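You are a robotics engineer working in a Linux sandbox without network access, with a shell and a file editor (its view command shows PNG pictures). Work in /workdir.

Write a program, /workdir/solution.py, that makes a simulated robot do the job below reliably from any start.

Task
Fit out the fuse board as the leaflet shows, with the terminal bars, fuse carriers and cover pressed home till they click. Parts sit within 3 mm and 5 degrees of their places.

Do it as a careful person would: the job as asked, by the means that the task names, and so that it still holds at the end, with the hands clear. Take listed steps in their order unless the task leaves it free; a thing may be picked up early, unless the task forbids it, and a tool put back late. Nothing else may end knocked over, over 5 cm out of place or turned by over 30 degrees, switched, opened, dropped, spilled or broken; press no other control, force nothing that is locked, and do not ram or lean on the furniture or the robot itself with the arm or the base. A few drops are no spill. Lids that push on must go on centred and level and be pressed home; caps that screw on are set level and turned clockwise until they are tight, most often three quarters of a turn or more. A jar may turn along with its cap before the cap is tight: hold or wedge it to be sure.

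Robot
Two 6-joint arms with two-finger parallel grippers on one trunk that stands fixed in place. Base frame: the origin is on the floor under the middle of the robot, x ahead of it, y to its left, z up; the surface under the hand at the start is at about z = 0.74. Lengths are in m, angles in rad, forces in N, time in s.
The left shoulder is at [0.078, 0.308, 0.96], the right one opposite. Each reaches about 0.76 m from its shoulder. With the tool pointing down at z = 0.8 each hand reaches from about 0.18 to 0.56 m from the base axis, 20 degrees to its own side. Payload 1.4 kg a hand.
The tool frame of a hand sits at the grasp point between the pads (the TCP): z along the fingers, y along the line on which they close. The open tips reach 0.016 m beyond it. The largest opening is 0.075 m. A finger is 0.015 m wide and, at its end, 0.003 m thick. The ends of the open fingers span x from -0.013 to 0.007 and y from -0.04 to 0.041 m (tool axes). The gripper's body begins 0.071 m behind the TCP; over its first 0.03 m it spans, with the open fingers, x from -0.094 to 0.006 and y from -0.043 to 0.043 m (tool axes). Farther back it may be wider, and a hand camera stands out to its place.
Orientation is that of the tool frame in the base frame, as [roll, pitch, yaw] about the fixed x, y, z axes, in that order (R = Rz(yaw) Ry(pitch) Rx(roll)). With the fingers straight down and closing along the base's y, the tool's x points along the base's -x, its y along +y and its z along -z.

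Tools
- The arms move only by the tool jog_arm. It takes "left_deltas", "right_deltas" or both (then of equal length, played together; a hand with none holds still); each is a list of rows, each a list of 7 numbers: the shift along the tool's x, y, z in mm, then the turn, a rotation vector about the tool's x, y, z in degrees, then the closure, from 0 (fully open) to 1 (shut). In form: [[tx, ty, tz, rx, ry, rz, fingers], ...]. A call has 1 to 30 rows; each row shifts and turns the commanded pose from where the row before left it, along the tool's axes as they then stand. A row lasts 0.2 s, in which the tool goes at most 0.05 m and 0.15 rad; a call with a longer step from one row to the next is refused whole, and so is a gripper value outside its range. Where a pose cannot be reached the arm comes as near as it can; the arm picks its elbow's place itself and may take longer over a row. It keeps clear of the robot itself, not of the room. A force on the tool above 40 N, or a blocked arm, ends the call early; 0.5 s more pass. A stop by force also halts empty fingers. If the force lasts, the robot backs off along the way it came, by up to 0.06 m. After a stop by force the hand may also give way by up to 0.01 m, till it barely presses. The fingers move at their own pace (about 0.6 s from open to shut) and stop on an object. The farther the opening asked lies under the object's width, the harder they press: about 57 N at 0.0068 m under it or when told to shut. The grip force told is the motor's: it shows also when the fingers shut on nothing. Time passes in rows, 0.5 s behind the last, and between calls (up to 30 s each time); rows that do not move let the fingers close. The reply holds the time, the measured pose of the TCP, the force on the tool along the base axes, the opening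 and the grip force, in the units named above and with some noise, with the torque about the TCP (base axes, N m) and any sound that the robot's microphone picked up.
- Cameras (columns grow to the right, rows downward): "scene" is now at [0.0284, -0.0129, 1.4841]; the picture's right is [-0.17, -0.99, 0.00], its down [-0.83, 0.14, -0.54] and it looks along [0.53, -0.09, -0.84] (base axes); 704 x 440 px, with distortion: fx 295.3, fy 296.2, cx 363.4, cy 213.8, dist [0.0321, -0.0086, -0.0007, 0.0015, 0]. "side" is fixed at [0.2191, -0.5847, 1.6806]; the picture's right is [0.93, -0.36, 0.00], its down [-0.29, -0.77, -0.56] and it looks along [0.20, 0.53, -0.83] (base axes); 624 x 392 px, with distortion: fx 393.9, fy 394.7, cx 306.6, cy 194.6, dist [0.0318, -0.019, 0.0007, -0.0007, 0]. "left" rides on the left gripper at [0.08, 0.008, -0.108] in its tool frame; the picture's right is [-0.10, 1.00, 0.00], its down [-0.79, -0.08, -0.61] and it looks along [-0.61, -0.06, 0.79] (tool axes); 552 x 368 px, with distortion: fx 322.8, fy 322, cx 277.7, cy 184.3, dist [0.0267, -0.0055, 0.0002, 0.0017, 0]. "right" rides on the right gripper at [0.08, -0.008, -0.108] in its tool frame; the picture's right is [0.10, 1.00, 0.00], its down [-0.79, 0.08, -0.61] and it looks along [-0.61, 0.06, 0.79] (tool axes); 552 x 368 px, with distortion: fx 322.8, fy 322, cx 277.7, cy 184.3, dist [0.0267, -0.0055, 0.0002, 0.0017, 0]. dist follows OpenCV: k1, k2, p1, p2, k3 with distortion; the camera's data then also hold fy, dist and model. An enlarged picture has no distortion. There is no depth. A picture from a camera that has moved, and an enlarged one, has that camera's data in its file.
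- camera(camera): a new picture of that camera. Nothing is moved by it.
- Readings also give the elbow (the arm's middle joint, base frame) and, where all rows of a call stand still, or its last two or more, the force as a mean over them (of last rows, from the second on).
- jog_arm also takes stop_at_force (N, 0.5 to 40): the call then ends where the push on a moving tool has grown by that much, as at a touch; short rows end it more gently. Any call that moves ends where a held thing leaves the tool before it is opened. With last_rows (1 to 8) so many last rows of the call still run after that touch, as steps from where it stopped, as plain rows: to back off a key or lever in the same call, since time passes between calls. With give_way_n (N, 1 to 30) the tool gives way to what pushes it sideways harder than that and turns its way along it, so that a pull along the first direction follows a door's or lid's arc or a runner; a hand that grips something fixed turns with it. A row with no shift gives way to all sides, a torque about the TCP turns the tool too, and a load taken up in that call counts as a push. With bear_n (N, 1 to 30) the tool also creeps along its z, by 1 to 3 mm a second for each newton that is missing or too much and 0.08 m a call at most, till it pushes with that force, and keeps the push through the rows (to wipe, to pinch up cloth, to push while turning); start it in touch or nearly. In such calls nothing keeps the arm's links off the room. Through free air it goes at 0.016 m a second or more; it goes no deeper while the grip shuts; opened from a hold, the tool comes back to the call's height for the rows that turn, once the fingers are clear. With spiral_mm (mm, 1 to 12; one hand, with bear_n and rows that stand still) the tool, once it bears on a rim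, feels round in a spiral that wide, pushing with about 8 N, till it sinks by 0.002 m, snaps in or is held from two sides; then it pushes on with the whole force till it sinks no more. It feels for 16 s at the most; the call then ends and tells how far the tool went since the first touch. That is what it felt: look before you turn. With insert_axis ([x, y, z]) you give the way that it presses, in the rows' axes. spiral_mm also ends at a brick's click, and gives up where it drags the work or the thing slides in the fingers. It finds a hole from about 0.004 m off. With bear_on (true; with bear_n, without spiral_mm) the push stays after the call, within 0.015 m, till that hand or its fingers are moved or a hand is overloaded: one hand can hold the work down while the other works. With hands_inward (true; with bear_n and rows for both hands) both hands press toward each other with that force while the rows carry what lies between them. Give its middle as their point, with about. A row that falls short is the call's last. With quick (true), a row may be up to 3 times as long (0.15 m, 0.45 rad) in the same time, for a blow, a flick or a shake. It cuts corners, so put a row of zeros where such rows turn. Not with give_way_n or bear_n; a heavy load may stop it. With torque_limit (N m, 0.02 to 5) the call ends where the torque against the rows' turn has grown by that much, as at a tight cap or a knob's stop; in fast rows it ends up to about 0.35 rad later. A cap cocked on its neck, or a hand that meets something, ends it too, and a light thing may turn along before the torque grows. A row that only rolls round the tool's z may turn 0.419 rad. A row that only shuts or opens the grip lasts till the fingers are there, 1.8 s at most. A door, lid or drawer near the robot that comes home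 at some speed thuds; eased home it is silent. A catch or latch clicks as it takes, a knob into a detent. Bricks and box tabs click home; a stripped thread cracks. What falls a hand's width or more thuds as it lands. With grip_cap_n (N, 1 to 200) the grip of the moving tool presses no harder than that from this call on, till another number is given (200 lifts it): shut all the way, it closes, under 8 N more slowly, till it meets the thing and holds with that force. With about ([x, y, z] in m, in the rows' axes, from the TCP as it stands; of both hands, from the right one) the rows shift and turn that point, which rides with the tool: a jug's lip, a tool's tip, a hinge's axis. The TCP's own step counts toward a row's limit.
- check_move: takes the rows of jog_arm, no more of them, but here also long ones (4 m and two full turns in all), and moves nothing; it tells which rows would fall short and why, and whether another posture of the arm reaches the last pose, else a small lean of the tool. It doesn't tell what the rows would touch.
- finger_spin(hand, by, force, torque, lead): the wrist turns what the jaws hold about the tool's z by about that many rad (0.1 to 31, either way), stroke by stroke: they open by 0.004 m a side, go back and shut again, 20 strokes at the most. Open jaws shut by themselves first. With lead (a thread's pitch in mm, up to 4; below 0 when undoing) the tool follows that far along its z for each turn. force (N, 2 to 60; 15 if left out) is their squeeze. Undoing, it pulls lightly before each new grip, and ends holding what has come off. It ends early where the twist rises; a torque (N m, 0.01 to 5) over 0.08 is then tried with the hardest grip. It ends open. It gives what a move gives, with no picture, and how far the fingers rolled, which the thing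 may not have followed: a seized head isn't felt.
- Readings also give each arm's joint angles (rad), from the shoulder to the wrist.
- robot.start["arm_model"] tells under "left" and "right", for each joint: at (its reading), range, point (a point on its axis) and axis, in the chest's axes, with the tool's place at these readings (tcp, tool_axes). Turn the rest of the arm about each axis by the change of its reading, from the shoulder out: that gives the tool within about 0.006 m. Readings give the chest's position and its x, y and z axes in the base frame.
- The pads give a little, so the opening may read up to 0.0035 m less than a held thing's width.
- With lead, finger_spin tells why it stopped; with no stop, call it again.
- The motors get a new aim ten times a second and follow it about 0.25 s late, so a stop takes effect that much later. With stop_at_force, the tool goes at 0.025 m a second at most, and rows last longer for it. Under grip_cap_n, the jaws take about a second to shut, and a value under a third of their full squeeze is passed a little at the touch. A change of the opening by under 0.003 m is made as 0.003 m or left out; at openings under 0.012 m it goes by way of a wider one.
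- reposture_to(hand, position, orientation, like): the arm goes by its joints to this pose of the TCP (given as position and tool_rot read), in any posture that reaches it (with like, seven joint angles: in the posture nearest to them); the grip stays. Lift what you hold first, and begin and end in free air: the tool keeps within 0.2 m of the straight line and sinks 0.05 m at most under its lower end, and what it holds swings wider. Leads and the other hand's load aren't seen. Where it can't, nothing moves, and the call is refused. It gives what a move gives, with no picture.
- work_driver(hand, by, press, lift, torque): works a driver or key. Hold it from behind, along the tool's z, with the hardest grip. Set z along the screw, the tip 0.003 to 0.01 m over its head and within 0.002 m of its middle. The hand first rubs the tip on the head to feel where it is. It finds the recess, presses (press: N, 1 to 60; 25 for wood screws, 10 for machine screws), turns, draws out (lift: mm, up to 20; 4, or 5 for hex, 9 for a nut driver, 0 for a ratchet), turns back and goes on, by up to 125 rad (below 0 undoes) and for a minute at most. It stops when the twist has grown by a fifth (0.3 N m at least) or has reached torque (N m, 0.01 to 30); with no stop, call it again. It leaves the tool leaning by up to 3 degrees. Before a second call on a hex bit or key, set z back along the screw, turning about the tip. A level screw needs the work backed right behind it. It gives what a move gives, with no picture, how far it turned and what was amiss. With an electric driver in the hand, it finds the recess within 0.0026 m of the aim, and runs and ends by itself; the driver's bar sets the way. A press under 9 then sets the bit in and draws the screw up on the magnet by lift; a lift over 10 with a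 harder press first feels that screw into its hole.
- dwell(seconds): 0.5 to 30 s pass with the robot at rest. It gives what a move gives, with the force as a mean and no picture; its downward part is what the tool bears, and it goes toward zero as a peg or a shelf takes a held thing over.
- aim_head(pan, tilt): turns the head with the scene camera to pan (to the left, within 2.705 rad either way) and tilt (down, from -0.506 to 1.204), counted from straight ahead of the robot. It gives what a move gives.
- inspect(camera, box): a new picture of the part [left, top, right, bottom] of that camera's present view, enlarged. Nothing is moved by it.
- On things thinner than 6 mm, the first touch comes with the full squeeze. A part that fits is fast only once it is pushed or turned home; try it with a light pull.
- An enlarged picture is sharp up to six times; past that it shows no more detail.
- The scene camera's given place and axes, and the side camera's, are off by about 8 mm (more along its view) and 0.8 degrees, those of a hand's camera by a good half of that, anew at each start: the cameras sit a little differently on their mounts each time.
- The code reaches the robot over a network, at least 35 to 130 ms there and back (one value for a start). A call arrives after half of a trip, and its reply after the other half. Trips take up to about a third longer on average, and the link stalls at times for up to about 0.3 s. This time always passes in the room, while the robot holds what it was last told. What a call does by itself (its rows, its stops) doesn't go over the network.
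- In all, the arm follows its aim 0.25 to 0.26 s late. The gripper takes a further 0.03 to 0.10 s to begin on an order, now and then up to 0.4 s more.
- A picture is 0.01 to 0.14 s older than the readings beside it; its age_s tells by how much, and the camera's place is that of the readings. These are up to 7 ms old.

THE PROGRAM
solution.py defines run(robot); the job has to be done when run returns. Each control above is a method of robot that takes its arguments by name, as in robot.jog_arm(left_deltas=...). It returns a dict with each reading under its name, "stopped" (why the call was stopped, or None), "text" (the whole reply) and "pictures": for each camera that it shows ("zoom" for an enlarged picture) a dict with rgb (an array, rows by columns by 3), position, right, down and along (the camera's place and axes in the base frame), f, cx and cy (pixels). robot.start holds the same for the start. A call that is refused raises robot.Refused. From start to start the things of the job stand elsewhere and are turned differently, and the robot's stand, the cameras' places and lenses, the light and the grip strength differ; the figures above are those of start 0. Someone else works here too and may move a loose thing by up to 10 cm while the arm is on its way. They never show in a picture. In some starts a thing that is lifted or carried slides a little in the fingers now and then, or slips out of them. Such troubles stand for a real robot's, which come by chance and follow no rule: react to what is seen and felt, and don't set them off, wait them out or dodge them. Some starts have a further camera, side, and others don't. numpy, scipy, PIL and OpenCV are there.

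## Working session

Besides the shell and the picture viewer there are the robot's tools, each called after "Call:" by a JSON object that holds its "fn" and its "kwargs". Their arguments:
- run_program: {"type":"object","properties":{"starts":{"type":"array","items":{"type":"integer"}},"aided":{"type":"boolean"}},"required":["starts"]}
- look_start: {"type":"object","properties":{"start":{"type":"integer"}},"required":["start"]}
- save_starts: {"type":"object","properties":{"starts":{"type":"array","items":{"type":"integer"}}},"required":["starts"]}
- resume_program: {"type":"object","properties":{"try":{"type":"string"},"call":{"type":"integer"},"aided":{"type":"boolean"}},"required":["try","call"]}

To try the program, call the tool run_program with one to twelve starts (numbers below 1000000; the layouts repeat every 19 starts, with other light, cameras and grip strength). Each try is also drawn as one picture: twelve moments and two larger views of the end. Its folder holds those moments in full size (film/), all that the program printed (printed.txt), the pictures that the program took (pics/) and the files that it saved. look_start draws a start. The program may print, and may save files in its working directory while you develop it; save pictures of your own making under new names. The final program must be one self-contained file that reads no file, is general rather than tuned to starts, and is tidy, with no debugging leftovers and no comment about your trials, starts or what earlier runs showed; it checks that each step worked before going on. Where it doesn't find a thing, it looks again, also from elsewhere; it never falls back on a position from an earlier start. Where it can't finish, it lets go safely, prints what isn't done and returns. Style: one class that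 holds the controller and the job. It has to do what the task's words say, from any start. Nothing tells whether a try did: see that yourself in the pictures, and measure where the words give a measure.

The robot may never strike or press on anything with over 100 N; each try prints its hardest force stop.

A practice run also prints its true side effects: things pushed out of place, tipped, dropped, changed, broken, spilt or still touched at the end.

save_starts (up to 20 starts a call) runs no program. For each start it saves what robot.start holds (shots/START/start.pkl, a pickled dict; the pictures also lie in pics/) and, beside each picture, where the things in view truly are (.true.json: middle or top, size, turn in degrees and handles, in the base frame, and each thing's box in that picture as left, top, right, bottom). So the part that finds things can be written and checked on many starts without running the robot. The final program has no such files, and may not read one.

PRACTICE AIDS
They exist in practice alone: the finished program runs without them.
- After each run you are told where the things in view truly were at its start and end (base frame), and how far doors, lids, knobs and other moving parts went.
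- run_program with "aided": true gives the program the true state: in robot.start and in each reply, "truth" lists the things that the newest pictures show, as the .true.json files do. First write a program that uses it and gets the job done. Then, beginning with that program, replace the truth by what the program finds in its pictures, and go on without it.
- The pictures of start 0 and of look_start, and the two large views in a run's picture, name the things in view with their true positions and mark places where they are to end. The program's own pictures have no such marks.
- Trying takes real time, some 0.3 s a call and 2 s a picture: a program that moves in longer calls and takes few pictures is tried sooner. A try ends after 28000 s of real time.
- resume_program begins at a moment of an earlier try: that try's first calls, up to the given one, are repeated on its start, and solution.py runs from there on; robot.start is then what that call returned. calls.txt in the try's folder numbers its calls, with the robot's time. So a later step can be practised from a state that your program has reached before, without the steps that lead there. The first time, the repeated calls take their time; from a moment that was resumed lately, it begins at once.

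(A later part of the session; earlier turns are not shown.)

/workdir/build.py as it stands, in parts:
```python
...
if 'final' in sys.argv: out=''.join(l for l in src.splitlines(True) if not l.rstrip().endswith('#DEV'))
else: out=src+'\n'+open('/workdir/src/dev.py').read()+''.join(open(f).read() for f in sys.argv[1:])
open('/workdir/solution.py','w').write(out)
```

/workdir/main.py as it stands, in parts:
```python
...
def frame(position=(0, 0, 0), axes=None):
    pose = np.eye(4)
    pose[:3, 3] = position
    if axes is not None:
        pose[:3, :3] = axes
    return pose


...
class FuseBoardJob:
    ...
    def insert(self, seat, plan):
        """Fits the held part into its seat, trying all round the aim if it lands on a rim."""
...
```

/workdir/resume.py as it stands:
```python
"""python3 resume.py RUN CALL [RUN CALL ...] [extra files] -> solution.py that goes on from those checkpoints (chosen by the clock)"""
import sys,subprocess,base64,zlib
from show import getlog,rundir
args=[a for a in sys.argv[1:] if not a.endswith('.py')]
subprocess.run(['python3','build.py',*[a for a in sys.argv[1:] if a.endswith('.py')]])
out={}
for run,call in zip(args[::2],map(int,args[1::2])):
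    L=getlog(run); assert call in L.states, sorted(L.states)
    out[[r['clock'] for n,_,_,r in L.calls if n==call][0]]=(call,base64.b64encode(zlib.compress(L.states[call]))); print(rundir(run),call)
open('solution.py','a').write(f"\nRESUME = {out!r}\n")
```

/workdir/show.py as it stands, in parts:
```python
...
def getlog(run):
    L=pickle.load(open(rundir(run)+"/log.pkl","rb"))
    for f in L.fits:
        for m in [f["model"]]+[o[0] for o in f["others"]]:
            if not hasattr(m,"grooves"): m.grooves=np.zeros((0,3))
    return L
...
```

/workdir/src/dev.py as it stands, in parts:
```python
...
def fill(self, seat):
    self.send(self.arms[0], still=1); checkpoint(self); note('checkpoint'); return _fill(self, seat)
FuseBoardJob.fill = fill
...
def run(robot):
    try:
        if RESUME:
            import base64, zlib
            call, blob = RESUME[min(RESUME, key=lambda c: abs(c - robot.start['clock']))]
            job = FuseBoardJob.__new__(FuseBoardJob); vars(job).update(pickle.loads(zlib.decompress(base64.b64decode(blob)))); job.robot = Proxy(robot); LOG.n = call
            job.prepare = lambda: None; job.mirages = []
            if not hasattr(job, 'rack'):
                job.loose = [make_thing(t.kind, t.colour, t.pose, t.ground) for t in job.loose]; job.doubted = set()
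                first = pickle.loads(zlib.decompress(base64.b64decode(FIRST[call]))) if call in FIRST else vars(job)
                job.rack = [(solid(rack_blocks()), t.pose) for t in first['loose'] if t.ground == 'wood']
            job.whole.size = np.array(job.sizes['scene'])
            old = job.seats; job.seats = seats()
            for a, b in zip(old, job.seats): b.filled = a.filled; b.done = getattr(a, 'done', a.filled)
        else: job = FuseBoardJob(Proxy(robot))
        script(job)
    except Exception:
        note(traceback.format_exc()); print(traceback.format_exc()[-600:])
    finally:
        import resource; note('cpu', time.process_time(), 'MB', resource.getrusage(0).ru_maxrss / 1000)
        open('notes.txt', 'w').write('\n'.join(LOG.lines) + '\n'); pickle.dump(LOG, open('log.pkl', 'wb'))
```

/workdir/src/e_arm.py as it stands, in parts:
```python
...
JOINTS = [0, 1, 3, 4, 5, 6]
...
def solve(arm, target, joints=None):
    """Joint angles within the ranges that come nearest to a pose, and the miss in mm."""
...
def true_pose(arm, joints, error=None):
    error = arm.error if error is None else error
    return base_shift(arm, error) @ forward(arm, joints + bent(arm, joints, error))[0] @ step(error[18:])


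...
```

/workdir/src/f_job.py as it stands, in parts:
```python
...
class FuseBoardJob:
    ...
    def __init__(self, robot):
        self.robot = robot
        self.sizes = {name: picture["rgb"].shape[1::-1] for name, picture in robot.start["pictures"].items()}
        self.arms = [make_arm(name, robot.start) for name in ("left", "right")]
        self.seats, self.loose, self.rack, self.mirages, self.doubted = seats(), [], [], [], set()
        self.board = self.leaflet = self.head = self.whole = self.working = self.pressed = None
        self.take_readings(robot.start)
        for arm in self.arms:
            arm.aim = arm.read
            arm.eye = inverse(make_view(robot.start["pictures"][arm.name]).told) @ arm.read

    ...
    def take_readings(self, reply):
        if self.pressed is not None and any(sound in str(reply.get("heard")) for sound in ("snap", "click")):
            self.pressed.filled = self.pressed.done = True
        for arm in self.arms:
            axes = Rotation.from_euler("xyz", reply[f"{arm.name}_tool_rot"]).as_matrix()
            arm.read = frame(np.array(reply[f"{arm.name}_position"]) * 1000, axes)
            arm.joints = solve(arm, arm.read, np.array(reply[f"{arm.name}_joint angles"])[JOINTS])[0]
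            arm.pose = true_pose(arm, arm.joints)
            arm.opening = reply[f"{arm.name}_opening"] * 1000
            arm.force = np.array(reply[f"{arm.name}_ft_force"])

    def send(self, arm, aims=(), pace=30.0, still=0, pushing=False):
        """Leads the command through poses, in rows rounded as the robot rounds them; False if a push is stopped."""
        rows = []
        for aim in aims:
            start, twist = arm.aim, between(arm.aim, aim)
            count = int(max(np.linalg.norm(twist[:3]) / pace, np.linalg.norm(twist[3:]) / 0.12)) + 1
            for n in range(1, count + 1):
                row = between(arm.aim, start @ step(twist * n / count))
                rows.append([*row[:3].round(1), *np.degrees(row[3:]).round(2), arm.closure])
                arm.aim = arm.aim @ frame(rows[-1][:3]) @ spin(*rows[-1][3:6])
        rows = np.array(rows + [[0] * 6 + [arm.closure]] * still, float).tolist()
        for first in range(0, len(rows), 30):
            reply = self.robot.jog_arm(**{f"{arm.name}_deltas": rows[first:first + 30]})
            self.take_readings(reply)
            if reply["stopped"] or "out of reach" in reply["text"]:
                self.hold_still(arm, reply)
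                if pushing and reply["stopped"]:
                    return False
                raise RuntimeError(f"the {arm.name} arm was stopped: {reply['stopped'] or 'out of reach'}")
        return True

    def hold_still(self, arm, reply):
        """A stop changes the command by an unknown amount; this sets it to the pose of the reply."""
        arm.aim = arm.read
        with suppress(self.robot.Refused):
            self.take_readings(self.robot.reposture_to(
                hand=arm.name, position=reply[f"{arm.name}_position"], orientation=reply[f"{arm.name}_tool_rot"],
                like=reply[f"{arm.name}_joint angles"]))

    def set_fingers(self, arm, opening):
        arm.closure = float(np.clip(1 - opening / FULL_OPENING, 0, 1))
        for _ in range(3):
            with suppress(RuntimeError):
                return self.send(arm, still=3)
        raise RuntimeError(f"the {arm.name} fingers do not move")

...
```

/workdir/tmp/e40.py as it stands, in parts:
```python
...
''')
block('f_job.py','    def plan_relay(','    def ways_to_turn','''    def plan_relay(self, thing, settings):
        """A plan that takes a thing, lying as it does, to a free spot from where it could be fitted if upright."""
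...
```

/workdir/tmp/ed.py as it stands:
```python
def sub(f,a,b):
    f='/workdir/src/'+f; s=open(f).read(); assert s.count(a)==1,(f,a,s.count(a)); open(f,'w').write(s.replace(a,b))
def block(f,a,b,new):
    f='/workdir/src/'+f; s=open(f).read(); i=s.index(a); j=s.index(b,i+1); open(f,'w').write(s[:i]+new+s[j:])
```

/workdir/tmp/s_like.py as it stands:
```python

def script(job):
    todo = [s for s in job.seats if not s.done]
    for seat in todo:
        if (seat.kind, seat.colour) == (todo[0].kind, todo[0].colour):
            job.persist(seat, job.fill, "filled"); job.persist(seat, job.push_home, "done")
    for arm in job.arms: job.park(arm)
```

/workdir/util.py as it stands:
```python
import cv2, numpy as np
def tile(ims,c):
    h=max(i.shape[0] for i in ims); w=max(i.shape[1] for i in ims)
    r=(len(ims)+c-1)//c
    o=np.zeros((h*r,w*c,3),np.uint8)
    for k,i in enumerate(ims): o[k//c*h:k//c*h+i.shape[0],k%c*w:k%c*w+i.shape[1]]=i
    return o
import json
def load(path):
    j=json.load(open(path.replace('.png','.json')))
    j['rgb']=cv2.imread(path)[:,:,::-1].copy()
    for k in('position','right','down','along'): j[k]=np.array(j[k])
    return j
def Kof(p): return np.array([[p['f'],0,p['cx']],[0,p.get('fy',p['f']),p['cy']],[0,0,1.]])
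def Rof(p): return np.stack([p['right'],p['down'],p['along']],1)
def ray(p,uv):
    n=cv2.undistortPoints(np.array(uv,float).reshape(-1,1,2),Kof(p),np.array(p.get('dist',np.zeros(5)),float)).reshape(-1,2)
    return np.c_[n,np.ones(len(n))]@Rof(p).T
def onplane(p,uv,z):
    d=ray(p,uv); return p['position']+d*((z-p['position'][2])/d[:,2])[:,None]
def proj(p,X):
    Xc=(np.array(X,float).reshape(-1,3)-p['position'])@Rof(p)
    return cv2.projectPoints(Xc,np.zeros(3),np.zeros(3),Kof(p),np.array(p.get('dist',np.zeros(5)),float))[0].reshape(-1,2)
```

```bash
cd /workdir; cat src/b_models.py; cat n.sh; cat tmp/ed.py
```

```text
# ---------------------------------------------------------------- what the things look like

RGB = dict(table=(155, 160, 152), wood=(185, 145, 85), housing=(75, 58, 52), frame=(45, 30, 25),
           cream=(225, 220, 185), paper=(240, 238, 215), brass=(205, 160, 55), brown=(75, 45, 35),
           green=(40, 130, 50), red=(190, 35, 30), white=(235, 235, 225), blue=(40, 60, 170),
           yellow=(225, 190, 30), clear=(125, 138, 132), steel=(170, 165, 160))
WAY_COLOURS = ("green", "red", "white", "blue", "red", "yellow", "white", "blue")

# The board's frame: x to the right, y away from the robot, z up from the table.
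WAYS_X, WAYS_Y, WAY_PITCH, WAYS_TOP = -30.0, -12.6, 28.0, 45.9
CLIPS_X, CLIPS_Y, CLIPS_TOP = (-90.0, 30.0), 52.3, 45.5
HOUSING_TOP, POCKET_FLOOR = 35.5, 41.0

# A part's frame stands under the middle of its body, and the fingers close along its x.
# size: the body (the cover's handle), which begins at the height `base`; below: how far it
# reaches under its frame; weight: in N; tip: the fingertips' height in a grip; slants: by how
# much the closing fingers may have to tip and turn it; leans, tilts: how the hand may lean and
# the part be tilted while it is fitted; entry: the height over its seat at which it clears all
# rims; caught: the height under which it has surely entered; firm: that under which it may be
# let go; pushes: in N, while it is held; release: how far the fingers open beside it in its
# seat; press: the height and the opening at which the fingertips press it home.
KINDS = dict(
    bar=Record(size=(10.0, 80.0, 14.0), base=0.0, below=0.0, radius=0.3, weight=0.8, tip=5.0,
               slants=((8, 0), (14, 0), (20, 0), (0, 20), (8, 20), (14, 20), (0, 35), (0, 50)),
               leans=(-35, -10), tilts=(2, 4, 6, 8, 10, 12),
               entry=7.0, caught=5.3, firm=5.3, pushes=(), release=10, press=(14.5, 0)),
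    shield=Record(size=(22.0, 52.0, 14.0), base=0.0, below=0.0, radius=0.0, weight=0.1, tip=6.5,
                  slants=((0, 15), (0, 30)), leans=(-35, 40), tilts=(),
                  entry=7.0, caught=5.3, firm=5.3, pushes=(), release=3, press=(14, 0)),
    carrier=Record(size=(20.0, 46.0, 20.0), base=0.0, below=18.0, radius=1.5, weight=0.2, tip=6.0,
                   slants=(), leans=(-35, 52), tilts=(),
                   entry=18.0, caught=14.0, firm=10.0, pushes=(11, 15, 19, 23), release=6, press=(20, 9)),
    cover=Record(size=(60.5, 9.5, 16.5), base=45.0, below=0.0, radius=1.0, weight=0.6, tip=48.0,
                 slants=(), leans=(-30, 30), tilts=(),
                 entry=41.5, caught=8.0, firm=7.0, pushes=(9, 14, 19), release=6, press=(45, 75)))
COVER_SIZE = (237.0, 68.0, 45.0)
SCREWS_Y, BLADES_Y = range(-33, 34, 11), (-14, 14)
RACK_TOP = 26.0
LEAFLET_SLOPE = 58.3


def block(x, y, z, size, colour, radius=0.0, weight=1.0):
    """A box that stands on the point x, y, z; its weight tells how much its edges count in a fit."""
    span = [(x - size[0] / 2, x + size[0] / 2), (y - size[1] / 2, y + size[1] / 2), (z, z + size[2])]
    return span, RGB[colour], radius, weight


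def solid(blocks, grooves=()):
    """A model made of boxes; grooves are points on dark lines that run along its x."""
    span, colour, radius, weight = (np.array(column, float) for column in zip(*blocks))
    return Record(span=span, colour=colour, radius=radius, weight=weight, grooves=np.reshape(grooves, (-1, 3)))


def corners(model):
    return np.concatenate([model.span[:, (0, 1, 2), sides] for sides in product((0, 1), repeat=3)])


def turned_model(model, lie):
    """A model as it is given in a frame that is turned against its own by quarter turns."""
    span = np.sort(np.einsum("ji,njk->nik", lie[:3, :3], model.span), 2)
    return Record(**{**vars(model), "span": span, "grooves": model.grooves if lie[2, 2] > 0 else model.grooves[:0]})


def body_model(kind, colour):
    shape = KINDS[kind]
    return solid([block(0, 0, shape.base, shape.size, colour, shape.radius)])


def rack_blocks():
    """The stretch of the rack that a carrier stands in, in the carrier's frame."""
    return [block(0, 0, -RACK_TOP, (64, 53, RACK_TOP - 0.2), "wood", weight=0),
            block(0, 0, -RACK_TOP, (64, 66, 8), "wood", weight=0),
            *(block(0, y, -0.2, (64, 4.5, 0.1), "housing", weight=0) for y in BLADES_Y)]


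def part_model(kind, colour, racked=False):
    shape, grooves = KINDS[kind], []
    blocks = [block(0, 0, shape.base, shape.size, colour, shape.radius)]
    if kind == "bar":
        blocks += [block(0, y, shape.size[2], (5.3, 5.3, 1), "steel", weight=0) for y in SCREWS_Y]
        grooves = list(product((-1.5, 0, 1.5), SCREWS_Y, [shape.size[2] + 1.1]))
    if kind == "carrier":
        blocks += [block(0, y, -shape.below, (6, 2, shape.below), "brass") for y in BLADES_Y]
    if kind == "cover":
        blocks.append(block(0, 0, 0, COVER_SIZE, "clear", weight=0))
    return solid(blocks + rack_blocks() * racked, grooves)


def board_blocks():
    top = HOUSING_TOP
    blocks = [block(0, 0, 0, (360.7, 170.1, 11.3), "wood"),
              block(0, 0, 8, (318.6, 142.7, top - 8), "housing", 2),
              block(WAYS_X, -57.7, top, (224, 18.2, 0.1), "paper"),
              block(128, -54.7, top, (42.3, 10.2, 0.1), "paper"),
              block(128, -9.8, top - 3, (39.9, 60.1, 15.2), "cream", 2),
              block(128, -16, top + 12, (18, 12, 10), "red", 1, 0),
              block(WAYS_X, WAYS_Y, top, (229.2, 59.4, WAYS_TOP - top), "frame", weight=0.3)]
    for x in CLIPS_X:
        blocks.append(block(x, CLIPS_Y, top, (83.4, 11, 2.9), "cream"))
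        for end in (-1, 1):
            blocks.append(block(x + end * 43.1, CLIPS_Y, top, (2.8, 19, CLIPS_TOP - top), "cream"))
            blocks += [block(x + end * 34.8, CLIPS_Y + side * 8.1, top, (13.8, 2.8, CLIPS_TOP - top), "cream")
                       for side in (-1, 1)]
    return blocks


def leaflet_blocks():
    """The leaflet lying flat, from the middle of its lower edge, with its largest patches of print."""
    patches = ((100, 44, 146, 68), (-103, 49, 125, 50), (-154, 227, 80, 32), (-60, 122, 300, 36), (115, 207, 170, 42))
    return [block(0, 150.5, -3, (423, 301, 3), "paper"),
            *(block(x, y, 0, (width, height, 0.1), "housing" if n < 3 else "table", weight=float(n == 0))
              for n, (x, y, width, height) in enumerate(patches))]


def seats():
    """The parts' places on the board, in the leaflet's order and with the numbers of its steps."""
    def seat(number, name, kind, colour, position, yaw=0):
        return Record(step=number, name=name, kind=kind, colour=colour, pose=frame(position) @ spin(z=yaw),
                      filled=False, done=False, pushed=0)
    ways = [(n, colour, WAYS_X + WAY_PITCH * (n - 3.5)) for n, colour in enumerate(WAY_COLOURS)]
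    return ([seat(2, f"terminal bar {n + 1}", "bar", "brass", (x, CLIPS_Y, HOUSING_TOP + 2.9), 90)
             for n, x in enumerate(CLIPS_X)]
            + [seat(3 + n // 4, f"{colour} shield of way {n + 1}", "shield", colour, (x, WAYS_Y, POCKET_FLOOR))
               for n, colour, x in ways]
            + [seat(5 + n // 4, f"{colour} carrier of way {n + 1}", "carrier", colour, (x, WAYS_Y, POCKET_FLOOR + 14))
               for n, colour, x in ways]
            + [seat(7, "cover", "cover", "brown", (WAYS_X, WAYS_Y, HOUSING_TOP))])


def top_of(kind):
    return KINDS[kind].base + KINDS[kind].size[2]


def middle_of(kind):
    return frame((0, 0, top_of(kind) - KINDS[kind].size[2] / 2))


def resting_poses(kind):
    """The six ways in which a part can lie on the table, with its middle over the origin."""
    turns = spin(), spin(x=90), spin(x=-90), spin(y=90), spin(y=-90), spin(y=180)
    poses = [turned @ inverse(middle_of(kind)) for turned in turns]
    return [raised(pose, TABLE_Z - apply(pose, corners(part_model(kind, "white")))[:, 2].min()) for pose in poses]


def turns_left(kind, pose):
    """The quarter turns that stand a part upright. Only a carrier is tall enough to be turned about its length."""
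    across, _, upward = lie_of(pose)[:3, 2]
    return int(1 - upward + abs(across) * (kind != "carrier"))


# The hand in its tool frame. A finger is two convex pieces, with y counted from its pad.
FINGER = (np.array([(6, 0, 15.5), (6, 3, 15.5), (-6, 0, 15.5), (-6, 3, 15.5),
                    (6, 0, -12), (6, 8, -12), (-33, 0, -12)]),
          np.array([(6, 0, -12), (6, 8, -12), (-33, 0, -12),
                    (9, 25, -58), (9, 25, -75), (-80, -1, -60), (6, 0, -75)]))
APEX = np.array([6, 1.67, 15.5])
FULL_OPENING = 75.0


#!/bin/bash
# n.sh RUN [from-call] [to-call] : notes without tracebacks (RUN may be 026_start20)
grep -v "^ *File\|^    \+[^ 0-9]\|^Trace" $(ls -d runs/$1* | head -1)/notes.txt | awk -v f=${2:-0} -v t=${3:-99999} '($1+0>=f && $1+0<=t) || $1+0==0' | sed 's/; the commanded pose is now the measured one//; s/(the readings are from after the stop)//; s/the force on the tool passed its limit/FORCE/' | cut -c1-170
def sub(f,a,b):
    f='/workdir/src/'+f; s=open(f).read(); assert s.count(a)==1,(f,a,s.count(a)); open(f,'w').write(s.replace(a,b))
def block(f,a,b,new):
    f='/workdir/src/'+f; s=open(f).read(); i=s.index(a); j=s.index(b,i+1); open(f,'w').write(s[:i]+new+s[j:])
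```

```bash
cd /workdir; ./n.sh 046 760 | grep -v "loose\|stock\|survey" | head -90; cat > tmp/j.py <<'E'
import sys,numpy as np
sys.path.insert(0,'/workdir')
from show import getlog
L=getlog(sys.argv[1])
for n,name,k,r in L.calls:
    if int(sys.argv[2])<=n<=int(sys.argv[3]):
        h=sys.argv[4]
        print(n,name,len(k.get(h+'_deltas',[])),np.round(np.array(r[h+'_position'])*1000,1),np.round(np.degrees(r[h+'_joint angles']),1),r[h+'_ft_force'])
E
```

```text
 761  1554 checkpoint
 761  1554 == move [768.4 253.4 740.0] [0.0 0.0 1.0] left (68, 0, 0) 74.50 79.55 to [470.0 300.0 740.0] [0.0 0.0 1.0] [0.9 -0.2 -0.4] [0.7 -0.7 -0.4]
 768  1576   settle [3.0 8.3 -5.6]
 769  1578   settle [2.9 8.2 -5.4]
 770  1580   settle [2.4 6.6 -4.9]
 771  1582   settle [1.1 6.6 -3.3]
 772  1584   settle [0.7 5.9 -2.8]
 774  1587   settle [1.9 6.2 9.2]
 775  1589   settle [2.0 6.6 9.4]
 776  1591   settle [4.0 6.5 8.8]
 777  1593   settle [5.4 6.0 7.9]
 777  1593 MISHAP the fingers do not get down beside the brown cover
 785  1607 checkpoint
 785  1607 == move [768.4 253.4 740.0] [0.0 0.0 1.0] left (68, 0, 0) 74.50 99.53 to [470.0 300.0 740.0] [0.0 0.0 1.0] [0.9 -0.2 -0.4] [0.7 -0.7 -0.4]
 789  1618 MISHAP the brown cover cannot be got at
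 797  1634 checkpoint
 797  1634 == move [768.4 253.4 740.0] [0.0 0.0 1.0] left (68, 0, 0) 74.50 139.55 to [470.0 300.0 740.0] [0.0 0.0 1.0] [0.9 -0.2 -0.4] [0.7 -0.7 -0.4]
 802  1648   settle [3.5 8.1 -4.3]
 803  1650   settle [2.4 7.9 -6.1]
 804  1652   settle [1.1 7.2 -5.8]
 805  1654   settle [1.8 8.9 -0.4]
 806  1656   settle [-0.3 7.0 -3.3]
 808  1659   settle [2.9 7.4 9.8]
 809  1661   settle [3.7 7.6 9.6]
 810  1663   settle [3.6 7.1 9.7]
 811  1665   settle [4.5 6.8 8.6]
 811  1665 MISHAP the fingers do not get down beside the brown cover
 819  1680 checkpoint
 819  1680 == move [768.2 253.3 740.0] [0.0 0.0 1.0] left (68, 0, 0) 74.50 179.28 to [470.0 300.0 740.0] [0.0 0.0 1.0] [0.9 -0.2 -0.4] [0.7 -0.7 -0.4]
 823  1691 MISHAP the brown cover cannot be got at
 831  1706 checkpoint
 831  1706 == move [768.2 253.2 740.0] [0.0 0.0 1.0] left (68, 0, 0) 74.50 219.23 to [470.0 300.0 740.0] [0.0 0.0 1.0] [0.9 -0.2 -0.4] [0.7 -0.7 -0.4]
 836  1720   settle [6.0 8.3 -0.4]
 837  1722   settle [1.4 7.7 -8.3]
 838  1724   settle [1.5 6.3 -4.8]
 839  1726   settle [1.3 5.6 -3.9]
 840  1727   settle [0.5 5.9 -3.3]
 842  1731   settle [2.9 9.0 10.7]
 843  1732   settle [3.6 8.2 8.5]
 844  1735   settle [4.0 6.6 8.9]
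 845  1737   settle [5.3 6.6 8.6]
 845  1737 MISHAP the fingers do not get down beside the brown cover
 853  1751 checkpoint
 853  1751 == move [767.1 253.1 740.0] [0.0 0.0 1.0] left (68, 0, 0) 74.50 257.34 to [470.0 300.0 740.0] [0.0 0.0 1.0] [0.9 -0.2 -0.4] [0.7 -0.7 -0.4]
 858  1765   settle [-0.1 8.8 -22.1]
 859  1767   settle [5.6 8.5 4.3]
 860  1769   settle [2.6 6.9 -1.5]
 861  1771   settle [0.0 7.0 -6.1]
 862  1773   settle [1.1 6.8 -0.2]
 863  1773 MISHAP the left arm cannot reach [766. 255. 802.]
 871  1789 checkpoint
 871  1789 == move [767.1 253.2 740.0] [0.0 0.0 1.0] left (68, 0, 0) 74.50 297.35 to [470.0 300.0 740.0] [0.0 0.0 1.0] [0.9 -0.2 -0.4] [0.7 -0.7 -0.4]
 876  1803   settle [7.5 8.7 9.2]
 877  1805   settle [2.9 8.1 -5.9]
 878  1807   settle [1.4 6.8 -5.7]
 879  1809   settle [0.5 7.6 -4.8]
 880  1810   settle [0.5 7.3 -5.7]
 881  1810 MISHAP the brown cover is not where it was
 881  1810 Traceback (most recent call last):
RuntimeError: the cover could not be fitted

 881  1810 cpu 24.16 MB 218.48
```

```bash
cd /workdir; ./n.sh 046 760 | grep "loose\|MISHAP" | head -50; python3 tmp/j.py 046 765 777 left; sed -n 1,200p src/d_find.py
```

```text
 767  1574 loose 0.78 1.00 [3.9 -5.0 -1.3 0.0 -0.1 0.2]
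 773  1584 loose 0.66 0.83 [-1.7 0.5 0.2 -0.0 -0.1 -0.3]
 777  1593 MISHAP the fingers do not get down beside the brown cover
 789  1618 loose 0.80 1.00 [3.9 -3.4 -0.5 1.8 -0.1 0.4]
 789  1618 MISHAP the brown cover cannot be got at
 801  1645 loose 0.77 1.00 [3.9 -5.0 -0.7 -0.0 -0.1 0.2]
 807  1656 loose 0.68 1.00 [-2.9 -1.2 -1.2 0.1 -0.1 0.0]
 811  1665 MISHAP the fingers do not get down beside the brown cover
 823  1691 loose 0.78 0.89 [3.6 -5.4 -2.0 0.5 0.5 -3.6]
 823  1691 MISHAP the brown cover cannot be got at
 835  1718 loose 0.74 0.62 [4.0 -5.7 -1.6 0.1 -0.1 0.1]
 841  1727 loose 0.64 1.00 [-2.2 -1.6 -0.3 0.1 -0.1 0.3]
 845  1737 MISHAP the fingers do not get down beside the brown cover
 857  1763 loose 0.80 1.00 [3.7 -3.4 -1.8 1.8 -0.2 0.5]
 863  1773 loose -0.00 1.00 [-1.8 -1.5 -0.2 2.1 0.1 -0.0]
 863  1773 loose 0.77 1.00 [-1.8 -3.0 -1.9 0.7 0.1 0.3]
 863  1773 MISHAP the left arm cannot reach [766. 255. 802.]
 875  1801 loose 0.80 1.00 [4.0 -3.2 -0.6 1.8 -0.2 0.2]
 881  1810 loose 0.00 1.00 [-1.4 -2.2 -1.9 3.2 0.1 0.2]
 881  1810 loose -0.00 1.00 [-1.4 -3.8 -2.5 1.7 0.1 0.3]
 881  1810 MISHAP the brown cover is not where it was
765 jog_arm 9 [772.5 267.9 874.6] [ 1.1 71.6  0.  36.1 10.1 83.2 -2. ] [-1.1, 0.7, -0.4]
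766 jog_arm 4 [776.8 268.1 823.7] [ 1.1 76.5  0.  38.8  1.6 83.1 -2. ] [-12.8, -0.7, 1.8]
768 jog_arm 7 [782.4 270.1 801.1] [ 0.8 82.6  0.  31.3  3.3 82.7 -1.8] [-5.6, -0.7, 1.7]
769 jog_arm 6 [782.3 270.  801.2] [ 0.8 82.2  0.  32.3  2.5 82.7 -1.9] [-0.3, -1.2, -0.4]
770 jog_arm 6 [781.7 268.4 801.7] [ 1.  81.7  0.  33.1  2.1 82.8 -2. ] [0.6, 0.0, -1.3]
771 jog_arm 6 [780.4 268.4 803.3] [ 1.  81.   0.  34.2  1.9 83.  -1.7] [0.3, -0.6, -0.9]
772 jog_arm 6 [780.  267.7 803.8] [ 1.1 80.6  0.  34.9  1.5 83.1 -1.6] [12.1, 0.8, -1.9]
774 jog_arm 11 [780.4 266.4 797.4] [ 1.1 80.8  0.  36.8 -1.5 82.9 -1.9] [0.7, -0.2, 1.3]
775 jog_arm 6 [780.5 266.8 797.6] [ 1.1 80.6  0.  37.4 -2.2 82.9 -1.8] [0.4, 0.2, 0.4]
776 jog_arm 7 [782.7 266.7 796.9] [ 1.1 81.3  0.  36.4 -2.4 82.9 -1.7] [-2.3, -0.3, 0.3]
777 jog_arm 7 [784.2 266.2 796. ] [ 1.2 81.8  0.  36.  -3.  82.9 -1.7] [-3.9, 0.2, 1.4]
# ---------------------------------------------------------------- finding things on the table

MAP_X, MAP_Y, CELL = (240, 860), (-570, 570), 2.0


def table_map(views, camera):
    """The table as seen from straight above, pieced together from overlapping pictures of one camera."""
    x, y = np.meshgrid(np.arange(*MAP_X, CELL), np.arange(*MAP_Y, CELL))
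    points = np.dstack([x, y, np.full(x.shape, TABLE_Z + 8)])
    pixels = [project(view, apply(inverse(camera), points)) for view in views]
    source = np.argmin([np.abs(p / view.size - 0.5).max(2) for p, view in zip(pixels, views)], 0)
    layers, masks = zip(*((sample(view.rgb, p) + 1, usable(view, p)) for p, view in zip(pixels, views)))
    for n in range(1, len(views)):
        layers[n][:] *= np.median((layers[n - 1] / layers[n])[masks[n - 1] & masks[n]], 0)
    image, shown = np.choose(source[..., None], layers), np.choose(source, masks)
    grey = shown & (np.ptp(image, axis=2) < 0.4 * image.max(2)) & (image.max(2) > 60)
    image *= (RGB["table"] / np.median(image[grey if grey.any() else shown], 0)).astype(np.float32)
    image[~shown] = RGB["table"]
    hue, saturation, value = cv2.split(cv2.cvtColor(image, cv2.COLOR_RGB2HSV))
    grounds = dict(table=(saturation < 0.17) & (value > 80) & (value < 215),
                   wood=(np.abs(hue - 35) < 10) & (saturation > 0.25) & (saturation < 0.75))
    return Record(rgb=image, image=tinted(image), grounds=grounds, points=points, source=source,
                  shown=shown, views=views, camera=camera)


def stencils(size):
    """For each heading of a rectangle: the filters that average over it and over a band round it."""
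    reach = int((np.hypot(*size) / 2 + 20) / CELL)
    x, y = np.meshgrid(*[np.arange(-reach, reach + 1) * CELL] * 2)
    for yaw in range(0, 180, 12):
        c, s = np.cos(np.radians(yaw)), np.sin(np.radians(yaw))
        outside = np.maximum(np.abs(c * x + s * y) - size[0] / 2, np.abs(c * y - s * x) - size[1] / 2)
        yield yaw, *(mask.astype(np.float32) / mask.sum() for mask in (outside < 0, np.abs(outside - 10) < 3))


def contrasts(chart, size, ground):
    """For each heading of a rectangle: how its colour differs from this ground around it, all over the map."""
    power, result = (chart.image ** 2).sum(2), {}
    for yaw, body, band in stencils(size):
        inner, outer = cv2.filter2D(chart.image, -1, body), cv2.filter2D(chart.image, -1, band)
        scatter = cv2.filter2D(power, -1, (body + band) / 2) - (((inner + outer) / 2) ** 2).sum(2)
        share = np.minimum(cv2.filter2D(chart.grounds[ground].astype(np.float32), -1, band) / 0.5, 1)
        result[yaw] = (inner - outer) * (share / (2 * np.sqrt(np.maximum(scatter, 0) + 9)))[..., None]
    return result


def spots(chart, contrast, colour, ground, count):
    """The places that look most like a rectangle of this colour on that ground: point, heading and view."""
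    direction = tinted(RGB[colour]) - tinted(RGB[ground])
    scores = np.array([layer @ direction for layer in contrast.values()]) / np.linalg.norm(direction)
    best = scores.max(0)
    for _ in range(count):
        cell = np.unravel_index(best.argmax(), best.shape)
        if best[cell] < 0.3:
            return
        yield chart.points[cell], list(contrast)[scores[:, cell[0], cell[1]].argmax()], chart.views[chart.source[cell]]
        best[np.linalg.norm(chart.points - chart.points[cell], axis=2) < 28] = 0


def make_thing(kind, colour, pose, ground="table"):
    """A loose part. One that has been handled may have fallen over; one that a picture has shown has a score."""
    return Record(kind=kind, colour=colour, pose=pose, ground=ground, model=part_model(kind, colour, ground == "wood"),
                  flat=True, handled=False, score=None, doubt=spread((3, 3, 1), (0.3, 0.3, 5)))


def same_place(thing, other):
    shift = np.linalg.norm((thing.pose - other.pose)[:3, 3])
    return thing.colour == other.colour and shift < 10 and abs(thing.pose[:3, 0] @ other.pose[:3, 0]) > 0.98


def find_parts(chart, wanted):
    """The upright parts on the map, as many of each (kind, colour) as the list names at most."""
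    eye, found = chart.camera[:3, 3], []
    for kind, shape in KINDS.items():
        ground, height = ("wood", RACK_TOP) if kind == "carrier" else ("table", 0.0)
        colours = [colour for name, colour in wanted if name == kind]
        contrast = contrasts(chart, np.maximum(shape.size[:2], 14), ground) if colours else None
        for colour in sorted(set(colours)):
            for point, yaw, view in spots(chart, contrast, colour, ground, colours.count(colour) + 3):
                middle = TABLE_Z + height + shape.base + shape.size[2] / 2
                x, y, _ = eye + (point - eye) * (middle - eye[2]) / (point[2] - eye[2])
                thing, fits = make_thing(kind, colour, frame((x, y, TABLE_Z + height)), ground), []
                for other in (0, -20, 20):
                    fits.append(locate(view, thing.model, inverse(chart.camera) @ thing.pose @ spin(z=yaw + other),
                                       spread((4, 4, 0.3), (0.1, 0.1, 10)), tries=300))
                    if fits[-1].match < 0.55 or fits[-1].quality > 0.65:
                        break
                fit = max(fits, key=lambda fit: fit.match + 0.5 * fit.quality)
                thing.pose = levelled(chart.camera @ fit.pose, TABLE_Z + height)
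                thing.score = fit.match + 0.5 * fit.quality
                if fit.match > 0.45 and fit.quality > 0.3:
                    found.append(thing)
    things, missing, scene = [], list(wanted), []
    for thing in sorted(found, key=lambda thing: -thing.score):
        top = apply(thing.pose, [(0, 0, top_of(thing.kind) - 3)]) - eye
        if (thing.kind, thing.colour) in missing and cast(scene, top).depth[0] > 1.01:
            things.append(thing)
            missing.remove((thing.kind, thing.colour))
            scene.append((thing.model, frame(-eye) @ thing.pose))
    return things


def find_board(view):
    """The board's rough pose from a picture of the whole table: the dark patch of its size."""
    chart, model = table_map([view], view.told), solid(board_blocks())
    dark = np.float32(chart.image.mean(2) < 0.65 * tinted(RGB["table"]).mean())
    scores = {yaw: cv2.filter2D(dark, -1, body - 1.5 * band, borderType=cv2.BORDER_CONSTANT)
              for yaw, body, band in stencils((330, 160))}
    yaw = max(scores, key=lambda yaw: scores[yaw].max())
    x, y, _ = chart.points.reshape(-1, 3)[scores[yaw].argmax()]
    guesses = (inverse(view.told) @ frame((x - 12, y, TABLE_Z)) @ spin(z=yaw + flip) for flip in (0, 180))
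    pose, match = max((search_pose(view, model, guess, spread((12, 12, 8), (1, 1, 5))) for guess in guesses),
                      key=lambda fit: fit[1])
    note('rough board', match, scores[yaw].max()) #DEV
    return view.told @ pose if match > 0.5 else None


def find_leaflet(view, camera, board):
    """The leaflet that leans behind the board, as a model with its pose, or None."""
    model, slope = solid(leaflet_blocks()), spin(x=LEAFLET_SLOPE)
    doubt = carried(spread((45, 30, 1), (0.5, 0.2, 6)), inverse(slope))
    fits = [search_pose(view, model, inverse(camera) @ board @ frame((x, y, 0)) @ slope, doubt, tries=500)
            for x, y in product((-70, 0, 70), (180, 250))]
    pose, match = search_pose(view, model, max(fits, key=lambda fit: fit[1])[0], doubt / 16)
    note('leaflet', match, (camera @ pose)[:3, 3], heading(camera @ pose)) #DEV
    return (model, camera @ pose) if match > 0.45 else None
```

```bash
cd /workdir; cat > tmp/st.py <<'E'
import sys,glob,re,numpy as np
sys.path.insert(0,'/workdir')
from show import getlog
import os
rows=[]
for run in sys.argv[1:]:
  for d in sorted(glob.glob(f'runs/{run}*')):
    try: L=getlog(os.path.basename(d))
    except Exception as e: continue
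    calls={n:(k,r) for n,_,k,r in L.calls}
    seq=[];last=None
    for l in L.lines:
        m=re.match(r' *(\d+) +\d+ +settle \[(.*)\]',l)
        if m and (not seq or int(m[1])==seq[-1][0]+1): seq.append((int(m[1]),np.array(m[2].split(),float))); continue
        if seq:
            k,r=calls[seq[-1][0]]; h=list(k)[0].split('_')[0]
            p=np.array(r[h+'_position'])*1000; dist=np.hypot(p[0]-78,abs(p[1]*(1 if h=='left' else -1)-308))
            rows.append((dist,len(seq),*seq[0][1],*seq[-1][1],os.path.basename(d),seq[0][0])); seq=[]
        if m: seq=[(int(m[1]),np.array(m[2].split(),float))]
A=np.array([r[:8] for r in rows])
for lo,hi in ((0,400),(400,480),(480,540),(540,580),(580,620),(620,660),(660,800)):
    a=A[(A[:,0]>=lo)&(A[:,0]<hi)]
    if len(a): print(lo,hi,len(a),'rounds',a[:,1].mean().round(2),'n>=4',(a[:,1]>=4).mean().round(2),'first xy',np.percentile(np.hypot(a[:,2],a[:,3]),[50,90]).round(1),'last xy',np.percentile(np.hypot(a[:,5],a[:,6]),[50,90,99,100]).round(1),'last z',np.percentile(a[:,7],[1,50,99]).round(1))
for r in rows:
    if r[1]>=4 and np.hypot(r[5],r[6])>2.2: print(np.round(r[:8],1),r[8:])
E
python3 tmp/st.py 042 044
```

```text
0 400 194 rounds 1.31 n>=4 0.06 first xy [0.9 1.7] last xy [0.8 1.6 5.7 7.9] last z [-3.1  1.   2.9]
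400 480 116 rounds 1.22 n>=4 0.01 first xy [0.9 1.5] last xy [0.8 1.4 1.9 2. ] last z [-1.2  1.6  3.6]
480 540 321 rounds 2.0 n>=4 0.18 first xy [1.2 3. ] last xy [0.8 1.9 6.6 7.2] last z [-4.   0.2  3.1]
540 580 201 rounds 1.72 n>=4 0.09 first xy [1.1 1.9] last xy [0.8 1.3 1.9 2.4] last z [-4.2  0.   3.2]
580 620 117 rounds 1.69 n>=4 0.07 first xy [1.1 1.9] last xy [0.7 1.5 6.4 7.6] last z [-3.6  0.5  3.1]
620 660 29 rounds 2.21 n>=4 0.24 first xy [1.5 3.8] last xy [0.8 2.5 4.2 4.3] last z [-5.1  0.4  3.7]
660 800 5 rounds 2.4 n>=4 0.2 first xy [1.4 2.8] last xy [1.  1.4 1.4 1.4] last z [-0.3  1.8  3.1]
[656.8   5.    1.2   7.   -3.8  -0.8   4.2  -5.5] ('042_start98', 729)
[6.589e+02 4.000e+00 5.000e-01 3.600e+00 5.300e+00 9.000e-01 3.800e+00
 3.900e+00] ('042_start98', 735)
[ 6.57e+02  5.00e+00  1.00e-01  7.10e+00 -4.90e+00 -9.00e-01  2.20e+00
 -4.10e+00] ('042_start98', 751)
[ 6.581e+02  4.000e+00  1.400e+00  2.900e+00  5.500e+00 -1.000e-01
  2.800e+00  1.400e+00] ('042_start98', 757)
[ 5.267e+02  5.000e+00  1.700e+00  6.400e+00 -9.600e+00  3.000e-01
  2.700e+00 -3.700e+00] ('042_start98', 792)
[ 5.256e+02  5.000e+00 -2.000e-01  2.400e+00 -1.000e-01 -2.000e-01
  2.400e+00 -1.000e-01] ('042_start98', 810)
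[ 6.463e+02  5.000e+00 -1.900e+00  4.300e+00 -5.100e+00 -3.000e-01
  2.200e+00 -2.700e+00] ('044_start101', 656)
[ 6.484e+02  4.000e+00 -5.000e-01  2.800e+00  1.200e+00  7.000e-01
  2.300e+00 -1.300e+00] ('044_start101', 662)
[377.4   5.   -3.6   5.6  -6.9  -2.4   1.7  -3.9] ('044_start101', 671)
[ 5.232e+02  5.000e+00 -2.600e+00  6.600e+00 -1.240e+01 -4.000e-01
  2.200e+00 -1.500e+00] ('044_start101', 697)
[491.8   5.    2.1   6.2   2.2   0.5   3.1  -1.2] ('044_start106', 471)
[5.874e+02 5.000e+00 5.000e-01 1.000e+01 2.000e-01 2.000e-01 7.600e+00
 9.000e-01] ('044_start106', 660)
[ 5.88e+02  4.00e+00  7.10e+00  7.90e+00  9.30e+00  3.00e-01  7.30e+00
 -1.30e+00] ('044_start106', 666)
[381.8   5.   -1.1   9.7  -3.8  -0.7   7.9  -1.6] ('044_start106', 675)
[382.    5.   -0.5   9.   -1.2  -0.6   6.   -0.7] ('044_start106', 687)
[3.832e+02 4.000e+00 7.000e-01 5.200e+00 1.100e+00 7.000e-01 5.600e+00
 1.000e-01] ('044_start106', 693)
[ 5.188e+02  5.000e+00 -9.000e-01  9.900e+00 -9.500e+00  4.000e-01
  6.900e+00 -1.600e+00] ('044_start106', 702)
[ 5.176e+02  5.000e+00 -9.000e-01  6.400e+00 -2.500e+00 -4.000e-01
  6.200e+00 -7.000e-01] ('044_start106', 708)
[ 5.174e+02  5.000e+00  2.000e-01  6.100e+00  1.600e+00 -4.000e-01
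  6.900e+00 -8.000e-01] ('044_start106', 714)
[ 5.168e+02  5.000e+00  4.000e-01  6.600e+00 -3.500e+00  4.000e-01
  6.600e+00 -4.000e-01] ('044_start106', 721)
[516.5   5.   -0.7   6.   -1.2  -0.6   6.1  -2.4] ('044_start106', 727)
[517.9   5.    1.3   7.1   1.1   0.9   5.7   2.7] ('044_start106', 733)
[ 5.196e+02  5.000e+00  4.000e-01  6.300e+00 -1.000e+00 -4.000e-01
  5.900e+00  2.000e-01] ('044_start106', 740)
[ 5.197e+02  5.000e+00  5.000e-01  6.500e+00 -6.000e-01 -6.000e-01
  5.900e+00  5.000e-01] ('044_start106', 746)
[ 5.198e+02  5.000e+00  1.000e-01  5.600e+00 -3.000e-01 -4.000e-01
  5.800e+00 -3.800e+00] ('044_start106', 752)
[ 5.171e+02  5.000e+00 -1.100e+00  5.400e+00 -3.400e+00 -5.000e-01
  6.000e+00 -1.700e+00] ('044_start106', 759)
[ 5.175e+02  5.000e+00 -5.000e-01  6.300e+00  5.000e-01  4.000e-01
  6.600e+00  2.900e+00] ('044_start106', 765)
[ 5.173e+02  5.000e+00  6.000e-01  4.800e+00  1.900e+00 -2.000e-01
  6.100e+00 -9.000e-01] ('044_start106', 771)
[ 5.202e+02  5.000e+00  5.000e-01  6.200e+00 -8.000e-01  9.000e-01
  6.500e+00  2.900e+00] ('044_start106', 778)
[517.5   5.    0.    7.5  -2.   -1.3   7.1  -1.1] ('044_start106', 784)
[ 5.188e+02  5.000e+00 -1.300e+00  6.400e+00 -1.000e+00 -2.000e-01
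  6.400e+00  1.000e-01] ('044_start106', 790)
[492.1   5.    5.4   6.6  -3.5   1.5   4.   -2.6] ('044_start99', 523)
[ 4.951e+02  5.000e+00  6.300e+00  8.100e+00 -3.500e+00  4.000e-01
  4.200e+00 -2.400e+00] ('044_start99', 543)
[494.1   5.    5.8   8.1  -4.1   1.7   4.4  -3.8] ('044_start99', 563)
```

```bash
cd /workdir; cat > tmp/st2.py <<'E'
import sys,glob,re,numpy as np
sys.path.insert(0,'/workdir')
from show import getlog
import os
import matplotlib
E
python3 -c "import matplotlib" ; cat > tmp/st2.py <<'E'
import sys,glob,re,numpy as np
sys.path.insert(0,'/workdir')
from show import getlog
import os
from main import *
for run in sys.argv[2:]:
    L=getlog(run); h=sys.argv[1]
    calls={n:(k,r) for n,_,k,r in L.calls}
    out=[];prev=-5
    for l in L.lines:
        m=re.match(r' *(\d+) +\d+ +settle \[(.*)\]',l)
        if m:
            n=int(m[1]); k,r=calls[n]
            if list(k)[0].startswith(h) and n!=prev+1:
                p=np.array(r[h+'_position'])*1000; v=np.array(m[2].split(),float)
                out.append(f'{n}:({p[0]:.0f},{p[1]:.0f}) {v[0]:.0f},{v[1]:.0f}')
            prev=n
    print(run,' | '.join(out[::2]))
    print([ (n,name) for n,name,k,r in L.calls if name=='reposture_to' or r.get('stopped')])
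E
python3 tmp/st2.py left 044_start106 044_start99 042_start98
```

```text
044_start106 63:(360,-107) 2,2 | 73:(592,95) -0,-0 | 89:(592,88) 1,1 | 171:(394,228) -0,-0 | 179:(525,130) -1,1 | 194:(550,295) 2,-1 | 203:(524,103) -2,3 | 213:(524,98) -2,-2 | 228:(509,432) -0,0 | 237:(528,74) 1,1 | 243:(525,73) -0,1 | 257:(546,236) 1,-0 | 265:(528,46) 0,1 | 282:(564,344) 1,0 | 291:(526,17) 0,-1 | 306:(410,298) -1,1 | 314:(527,-8) -0,2 | 331:(376,398) -0,1 | 339:(525,-38) -0,0 | 348:(524,-37) 0,1 | 355:(524,-41) 0,-2 | 363:(525,-38) -2,-0 | 372:(524,-36) -1,-0 | 387:(462,239) 1,-0 | 395:(525,-65) 1,2 | 660:(665,281) 0,10 | 675:(457,265) -1,10 | 693:(459,271) 1,5 | 708:(519,39) -1,6 | 721:(519,39) 0,7 | 733:(520,39) 1,7 | 746:(523,39) 0,6 | 759:(520,40) -1,5 | 771:(522,40) 1,5 | 784:(521,38) 0,8
[(431, 'jog_arm'), (432, 'reposture_to'), (458, 'jog_arm'), (459, 'reposture_to'), (512, 'jog_arm'), (513, 'reposture_to')]
044_start99 64:(372,-51) 1,1 | 73:(592,96) -1,-1 | 81:(591,95) -1,0 | 87:(592,94) -2,0 | 93:(592,96) -2,-1 | 100:(594,96) 1,-1 | 106:(594,94) 0,1 | 116:(589,94) -0,0 | 122:(598,94) 1,0 | 128:(590,96) -1,-1 | 222:(397,247) 1,0 | 229:(528,133) -0,0 | 245:(475,258) 1,0 | 253:(528,106) 0,1 | 257:(528,105) -1,-1 | 274:(395,336) 0,-0 | 282:(528,80) -1,2 | 297:(344,166) -1,1 | 305:(528,51) -1,1 | 311:(525,52) -2,0 | 318:(528,51) -2,-0 | 323:(530,51) -0,-0 | 336:(590,338) 0,0 | 345:(526,23) -1,-0 | 362:(482,298) -0,-1 | 370:(527,-3) -0,1 | 387:(679,356) -0,-1 | 395:(526,-31) -1,1 | 414:(438,193) 0,-1 | 422:(526,-60) -1,-0 | 472:(530,135) 3,2 | 543:(536,109) 6,8
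[(459, 'jog_arm'), (460, 'reposture_to'), (510, 'jog_arm'), (511, 'reposture_to')]
042_start98 65:(371,-38) -1,-0 | 77:(594,95) -0,0 | 81:(596,94) -1,-1 | 167:(392,184) 1,0 | 174:(529,133) -1,0 | 190:(583,291) 1,-1 | 199:(530,105) -1,-1 | 205:(527,106) -1,1 | 211:(530,106) -2,0 | 216:(531,105) -0,-0 | 221:(527,109) -2,1 | 238:(454,421) 1,0 | 246:(532,78) 0,0 | 262:(580,240) 1,-1 | 271:(530,50) 0,-0 | 286:(477,281) -0,-0 | 296:(528,24) -0,1 | 302:(526,24) -1,0 | 310:(528,23) -2,0 | 314:(530,23) -1,-1 | 321:(528,26) -0,-0 | 336:(433,343) 1,-1 | 345:(530,-2) 1,1 | 361:(622,378) 0,-0 | 370:(530,-31) -0,0 | 388:(398,237) 0,-1 | 396:(531,-60) -0,0 | 443:(527,133) -0,0 | 522:(530,112) 3,6 | 729:(737,309) 1,7 | 751:(736,309) 0,7 | 766:(458,312) -1,5 | 784:(460,312) 1,2 | 798:(530,40) -1,2 | 810:(530,41) -0,2
[(430, 'jog_arm'), (431, 'reposture_to'), (509, 'jog_arm'), (510, 'reposture_to')]
  File "<string>", line 1, in <module>
    import matplotlib
ModuleNotFoundError: No module named 'matplotlib'
```

```bash
cd /workdir; cat > tmp/e1.py <<'E'
from ed import *
sub('f_job.py','''        self.board = self.leaflet = self.head = self.whole = self.working = self.pressed = None
''','''        self.board = self.leaflet = self.head = self.whole = self.moved = self.working = self.pressed = None
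''')
sub('f_job.py','''            axes = Rotation.from_euler("xyz", reply[f"{arm.name}_tool_rot"]).as_matrix()
            arm.read = frame(np.array(reply[f"{arm.name}_position"]) * 1000, axes)
            arm.joints = solve(arm, arm.read, np.array(reply[f"{arm.name}_joint angles"])[JOINTS])[0]
            arm.pose = true_pose(arm, arm.joints)
            arm.opening = reply[f"{arm.name}_opening"] * 1000
            arm.force = np.array(reply[f"{arm.name}_ft_force"])
''','''            position, angles, joints = (reply[f"{arm.name}_{name}"] for name in ("position", "tool_rot", "joint angles"))
            arm.posture = dict(position=position, orientation=angles, like=joints)
            arm.read = frame(np.array(position) * 1000, Rotation.from_euler("xyz", angles).as_matrix())
            arm.joints = solve(arm, arm.read, np.array(joints)[JOINTS])[0]
            arm.pose = true_pose(arm, arm.joints)
            arm.opening = reply[f"{arm.name}_opening"] * 1000
            arm.force = np.array(reply[f"{arm.name}_ft_force"]) #DEV
''')
sub('f_job.py','''        rows = []
        for aim in aims:
''','''        if arm is not self.moved:
            self.hold_still(arm)
        rows = []
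        for aim in aims:
''')
sub('f_job.py','self.hold_still(arm, reply)','self.hold_still(arm)')
block('f_job.py','    def hold_still(','    def set_fingers','''    def hold_still(self, arm):
        """A stop of either arm changes the commands of both by unknown amounts; this sets one to its reading."""
        self.moved, arm.aim = arm, arm.read
        with suppress(self.robot.Refused):
            self.take_readings(self.robot.reposture_to(hand=arm.name, **arm.posture))

''')
s=open('/workdir/src/dev.py').read()
s=s.replace("self.send(self.arms[0], still=1)","self.send(self.moved or self.arms[0], still=1)")
s=s.replace("job.prepare = lambda: None; job.mirages = []","job.prepare = lambda: None; job.mirages = []; job.take_readings(robot.start)\n            if not hasattr(job, 'moved'): job.moved = None")
open('/workdir/src/dev.py','w').write(s)
E
cd tmp && python3 e1.py && cd .. && python3 resume.py 044_start99 760 tmp/s_like.py
```

```text
/workdir/runs/044_start99 760
```

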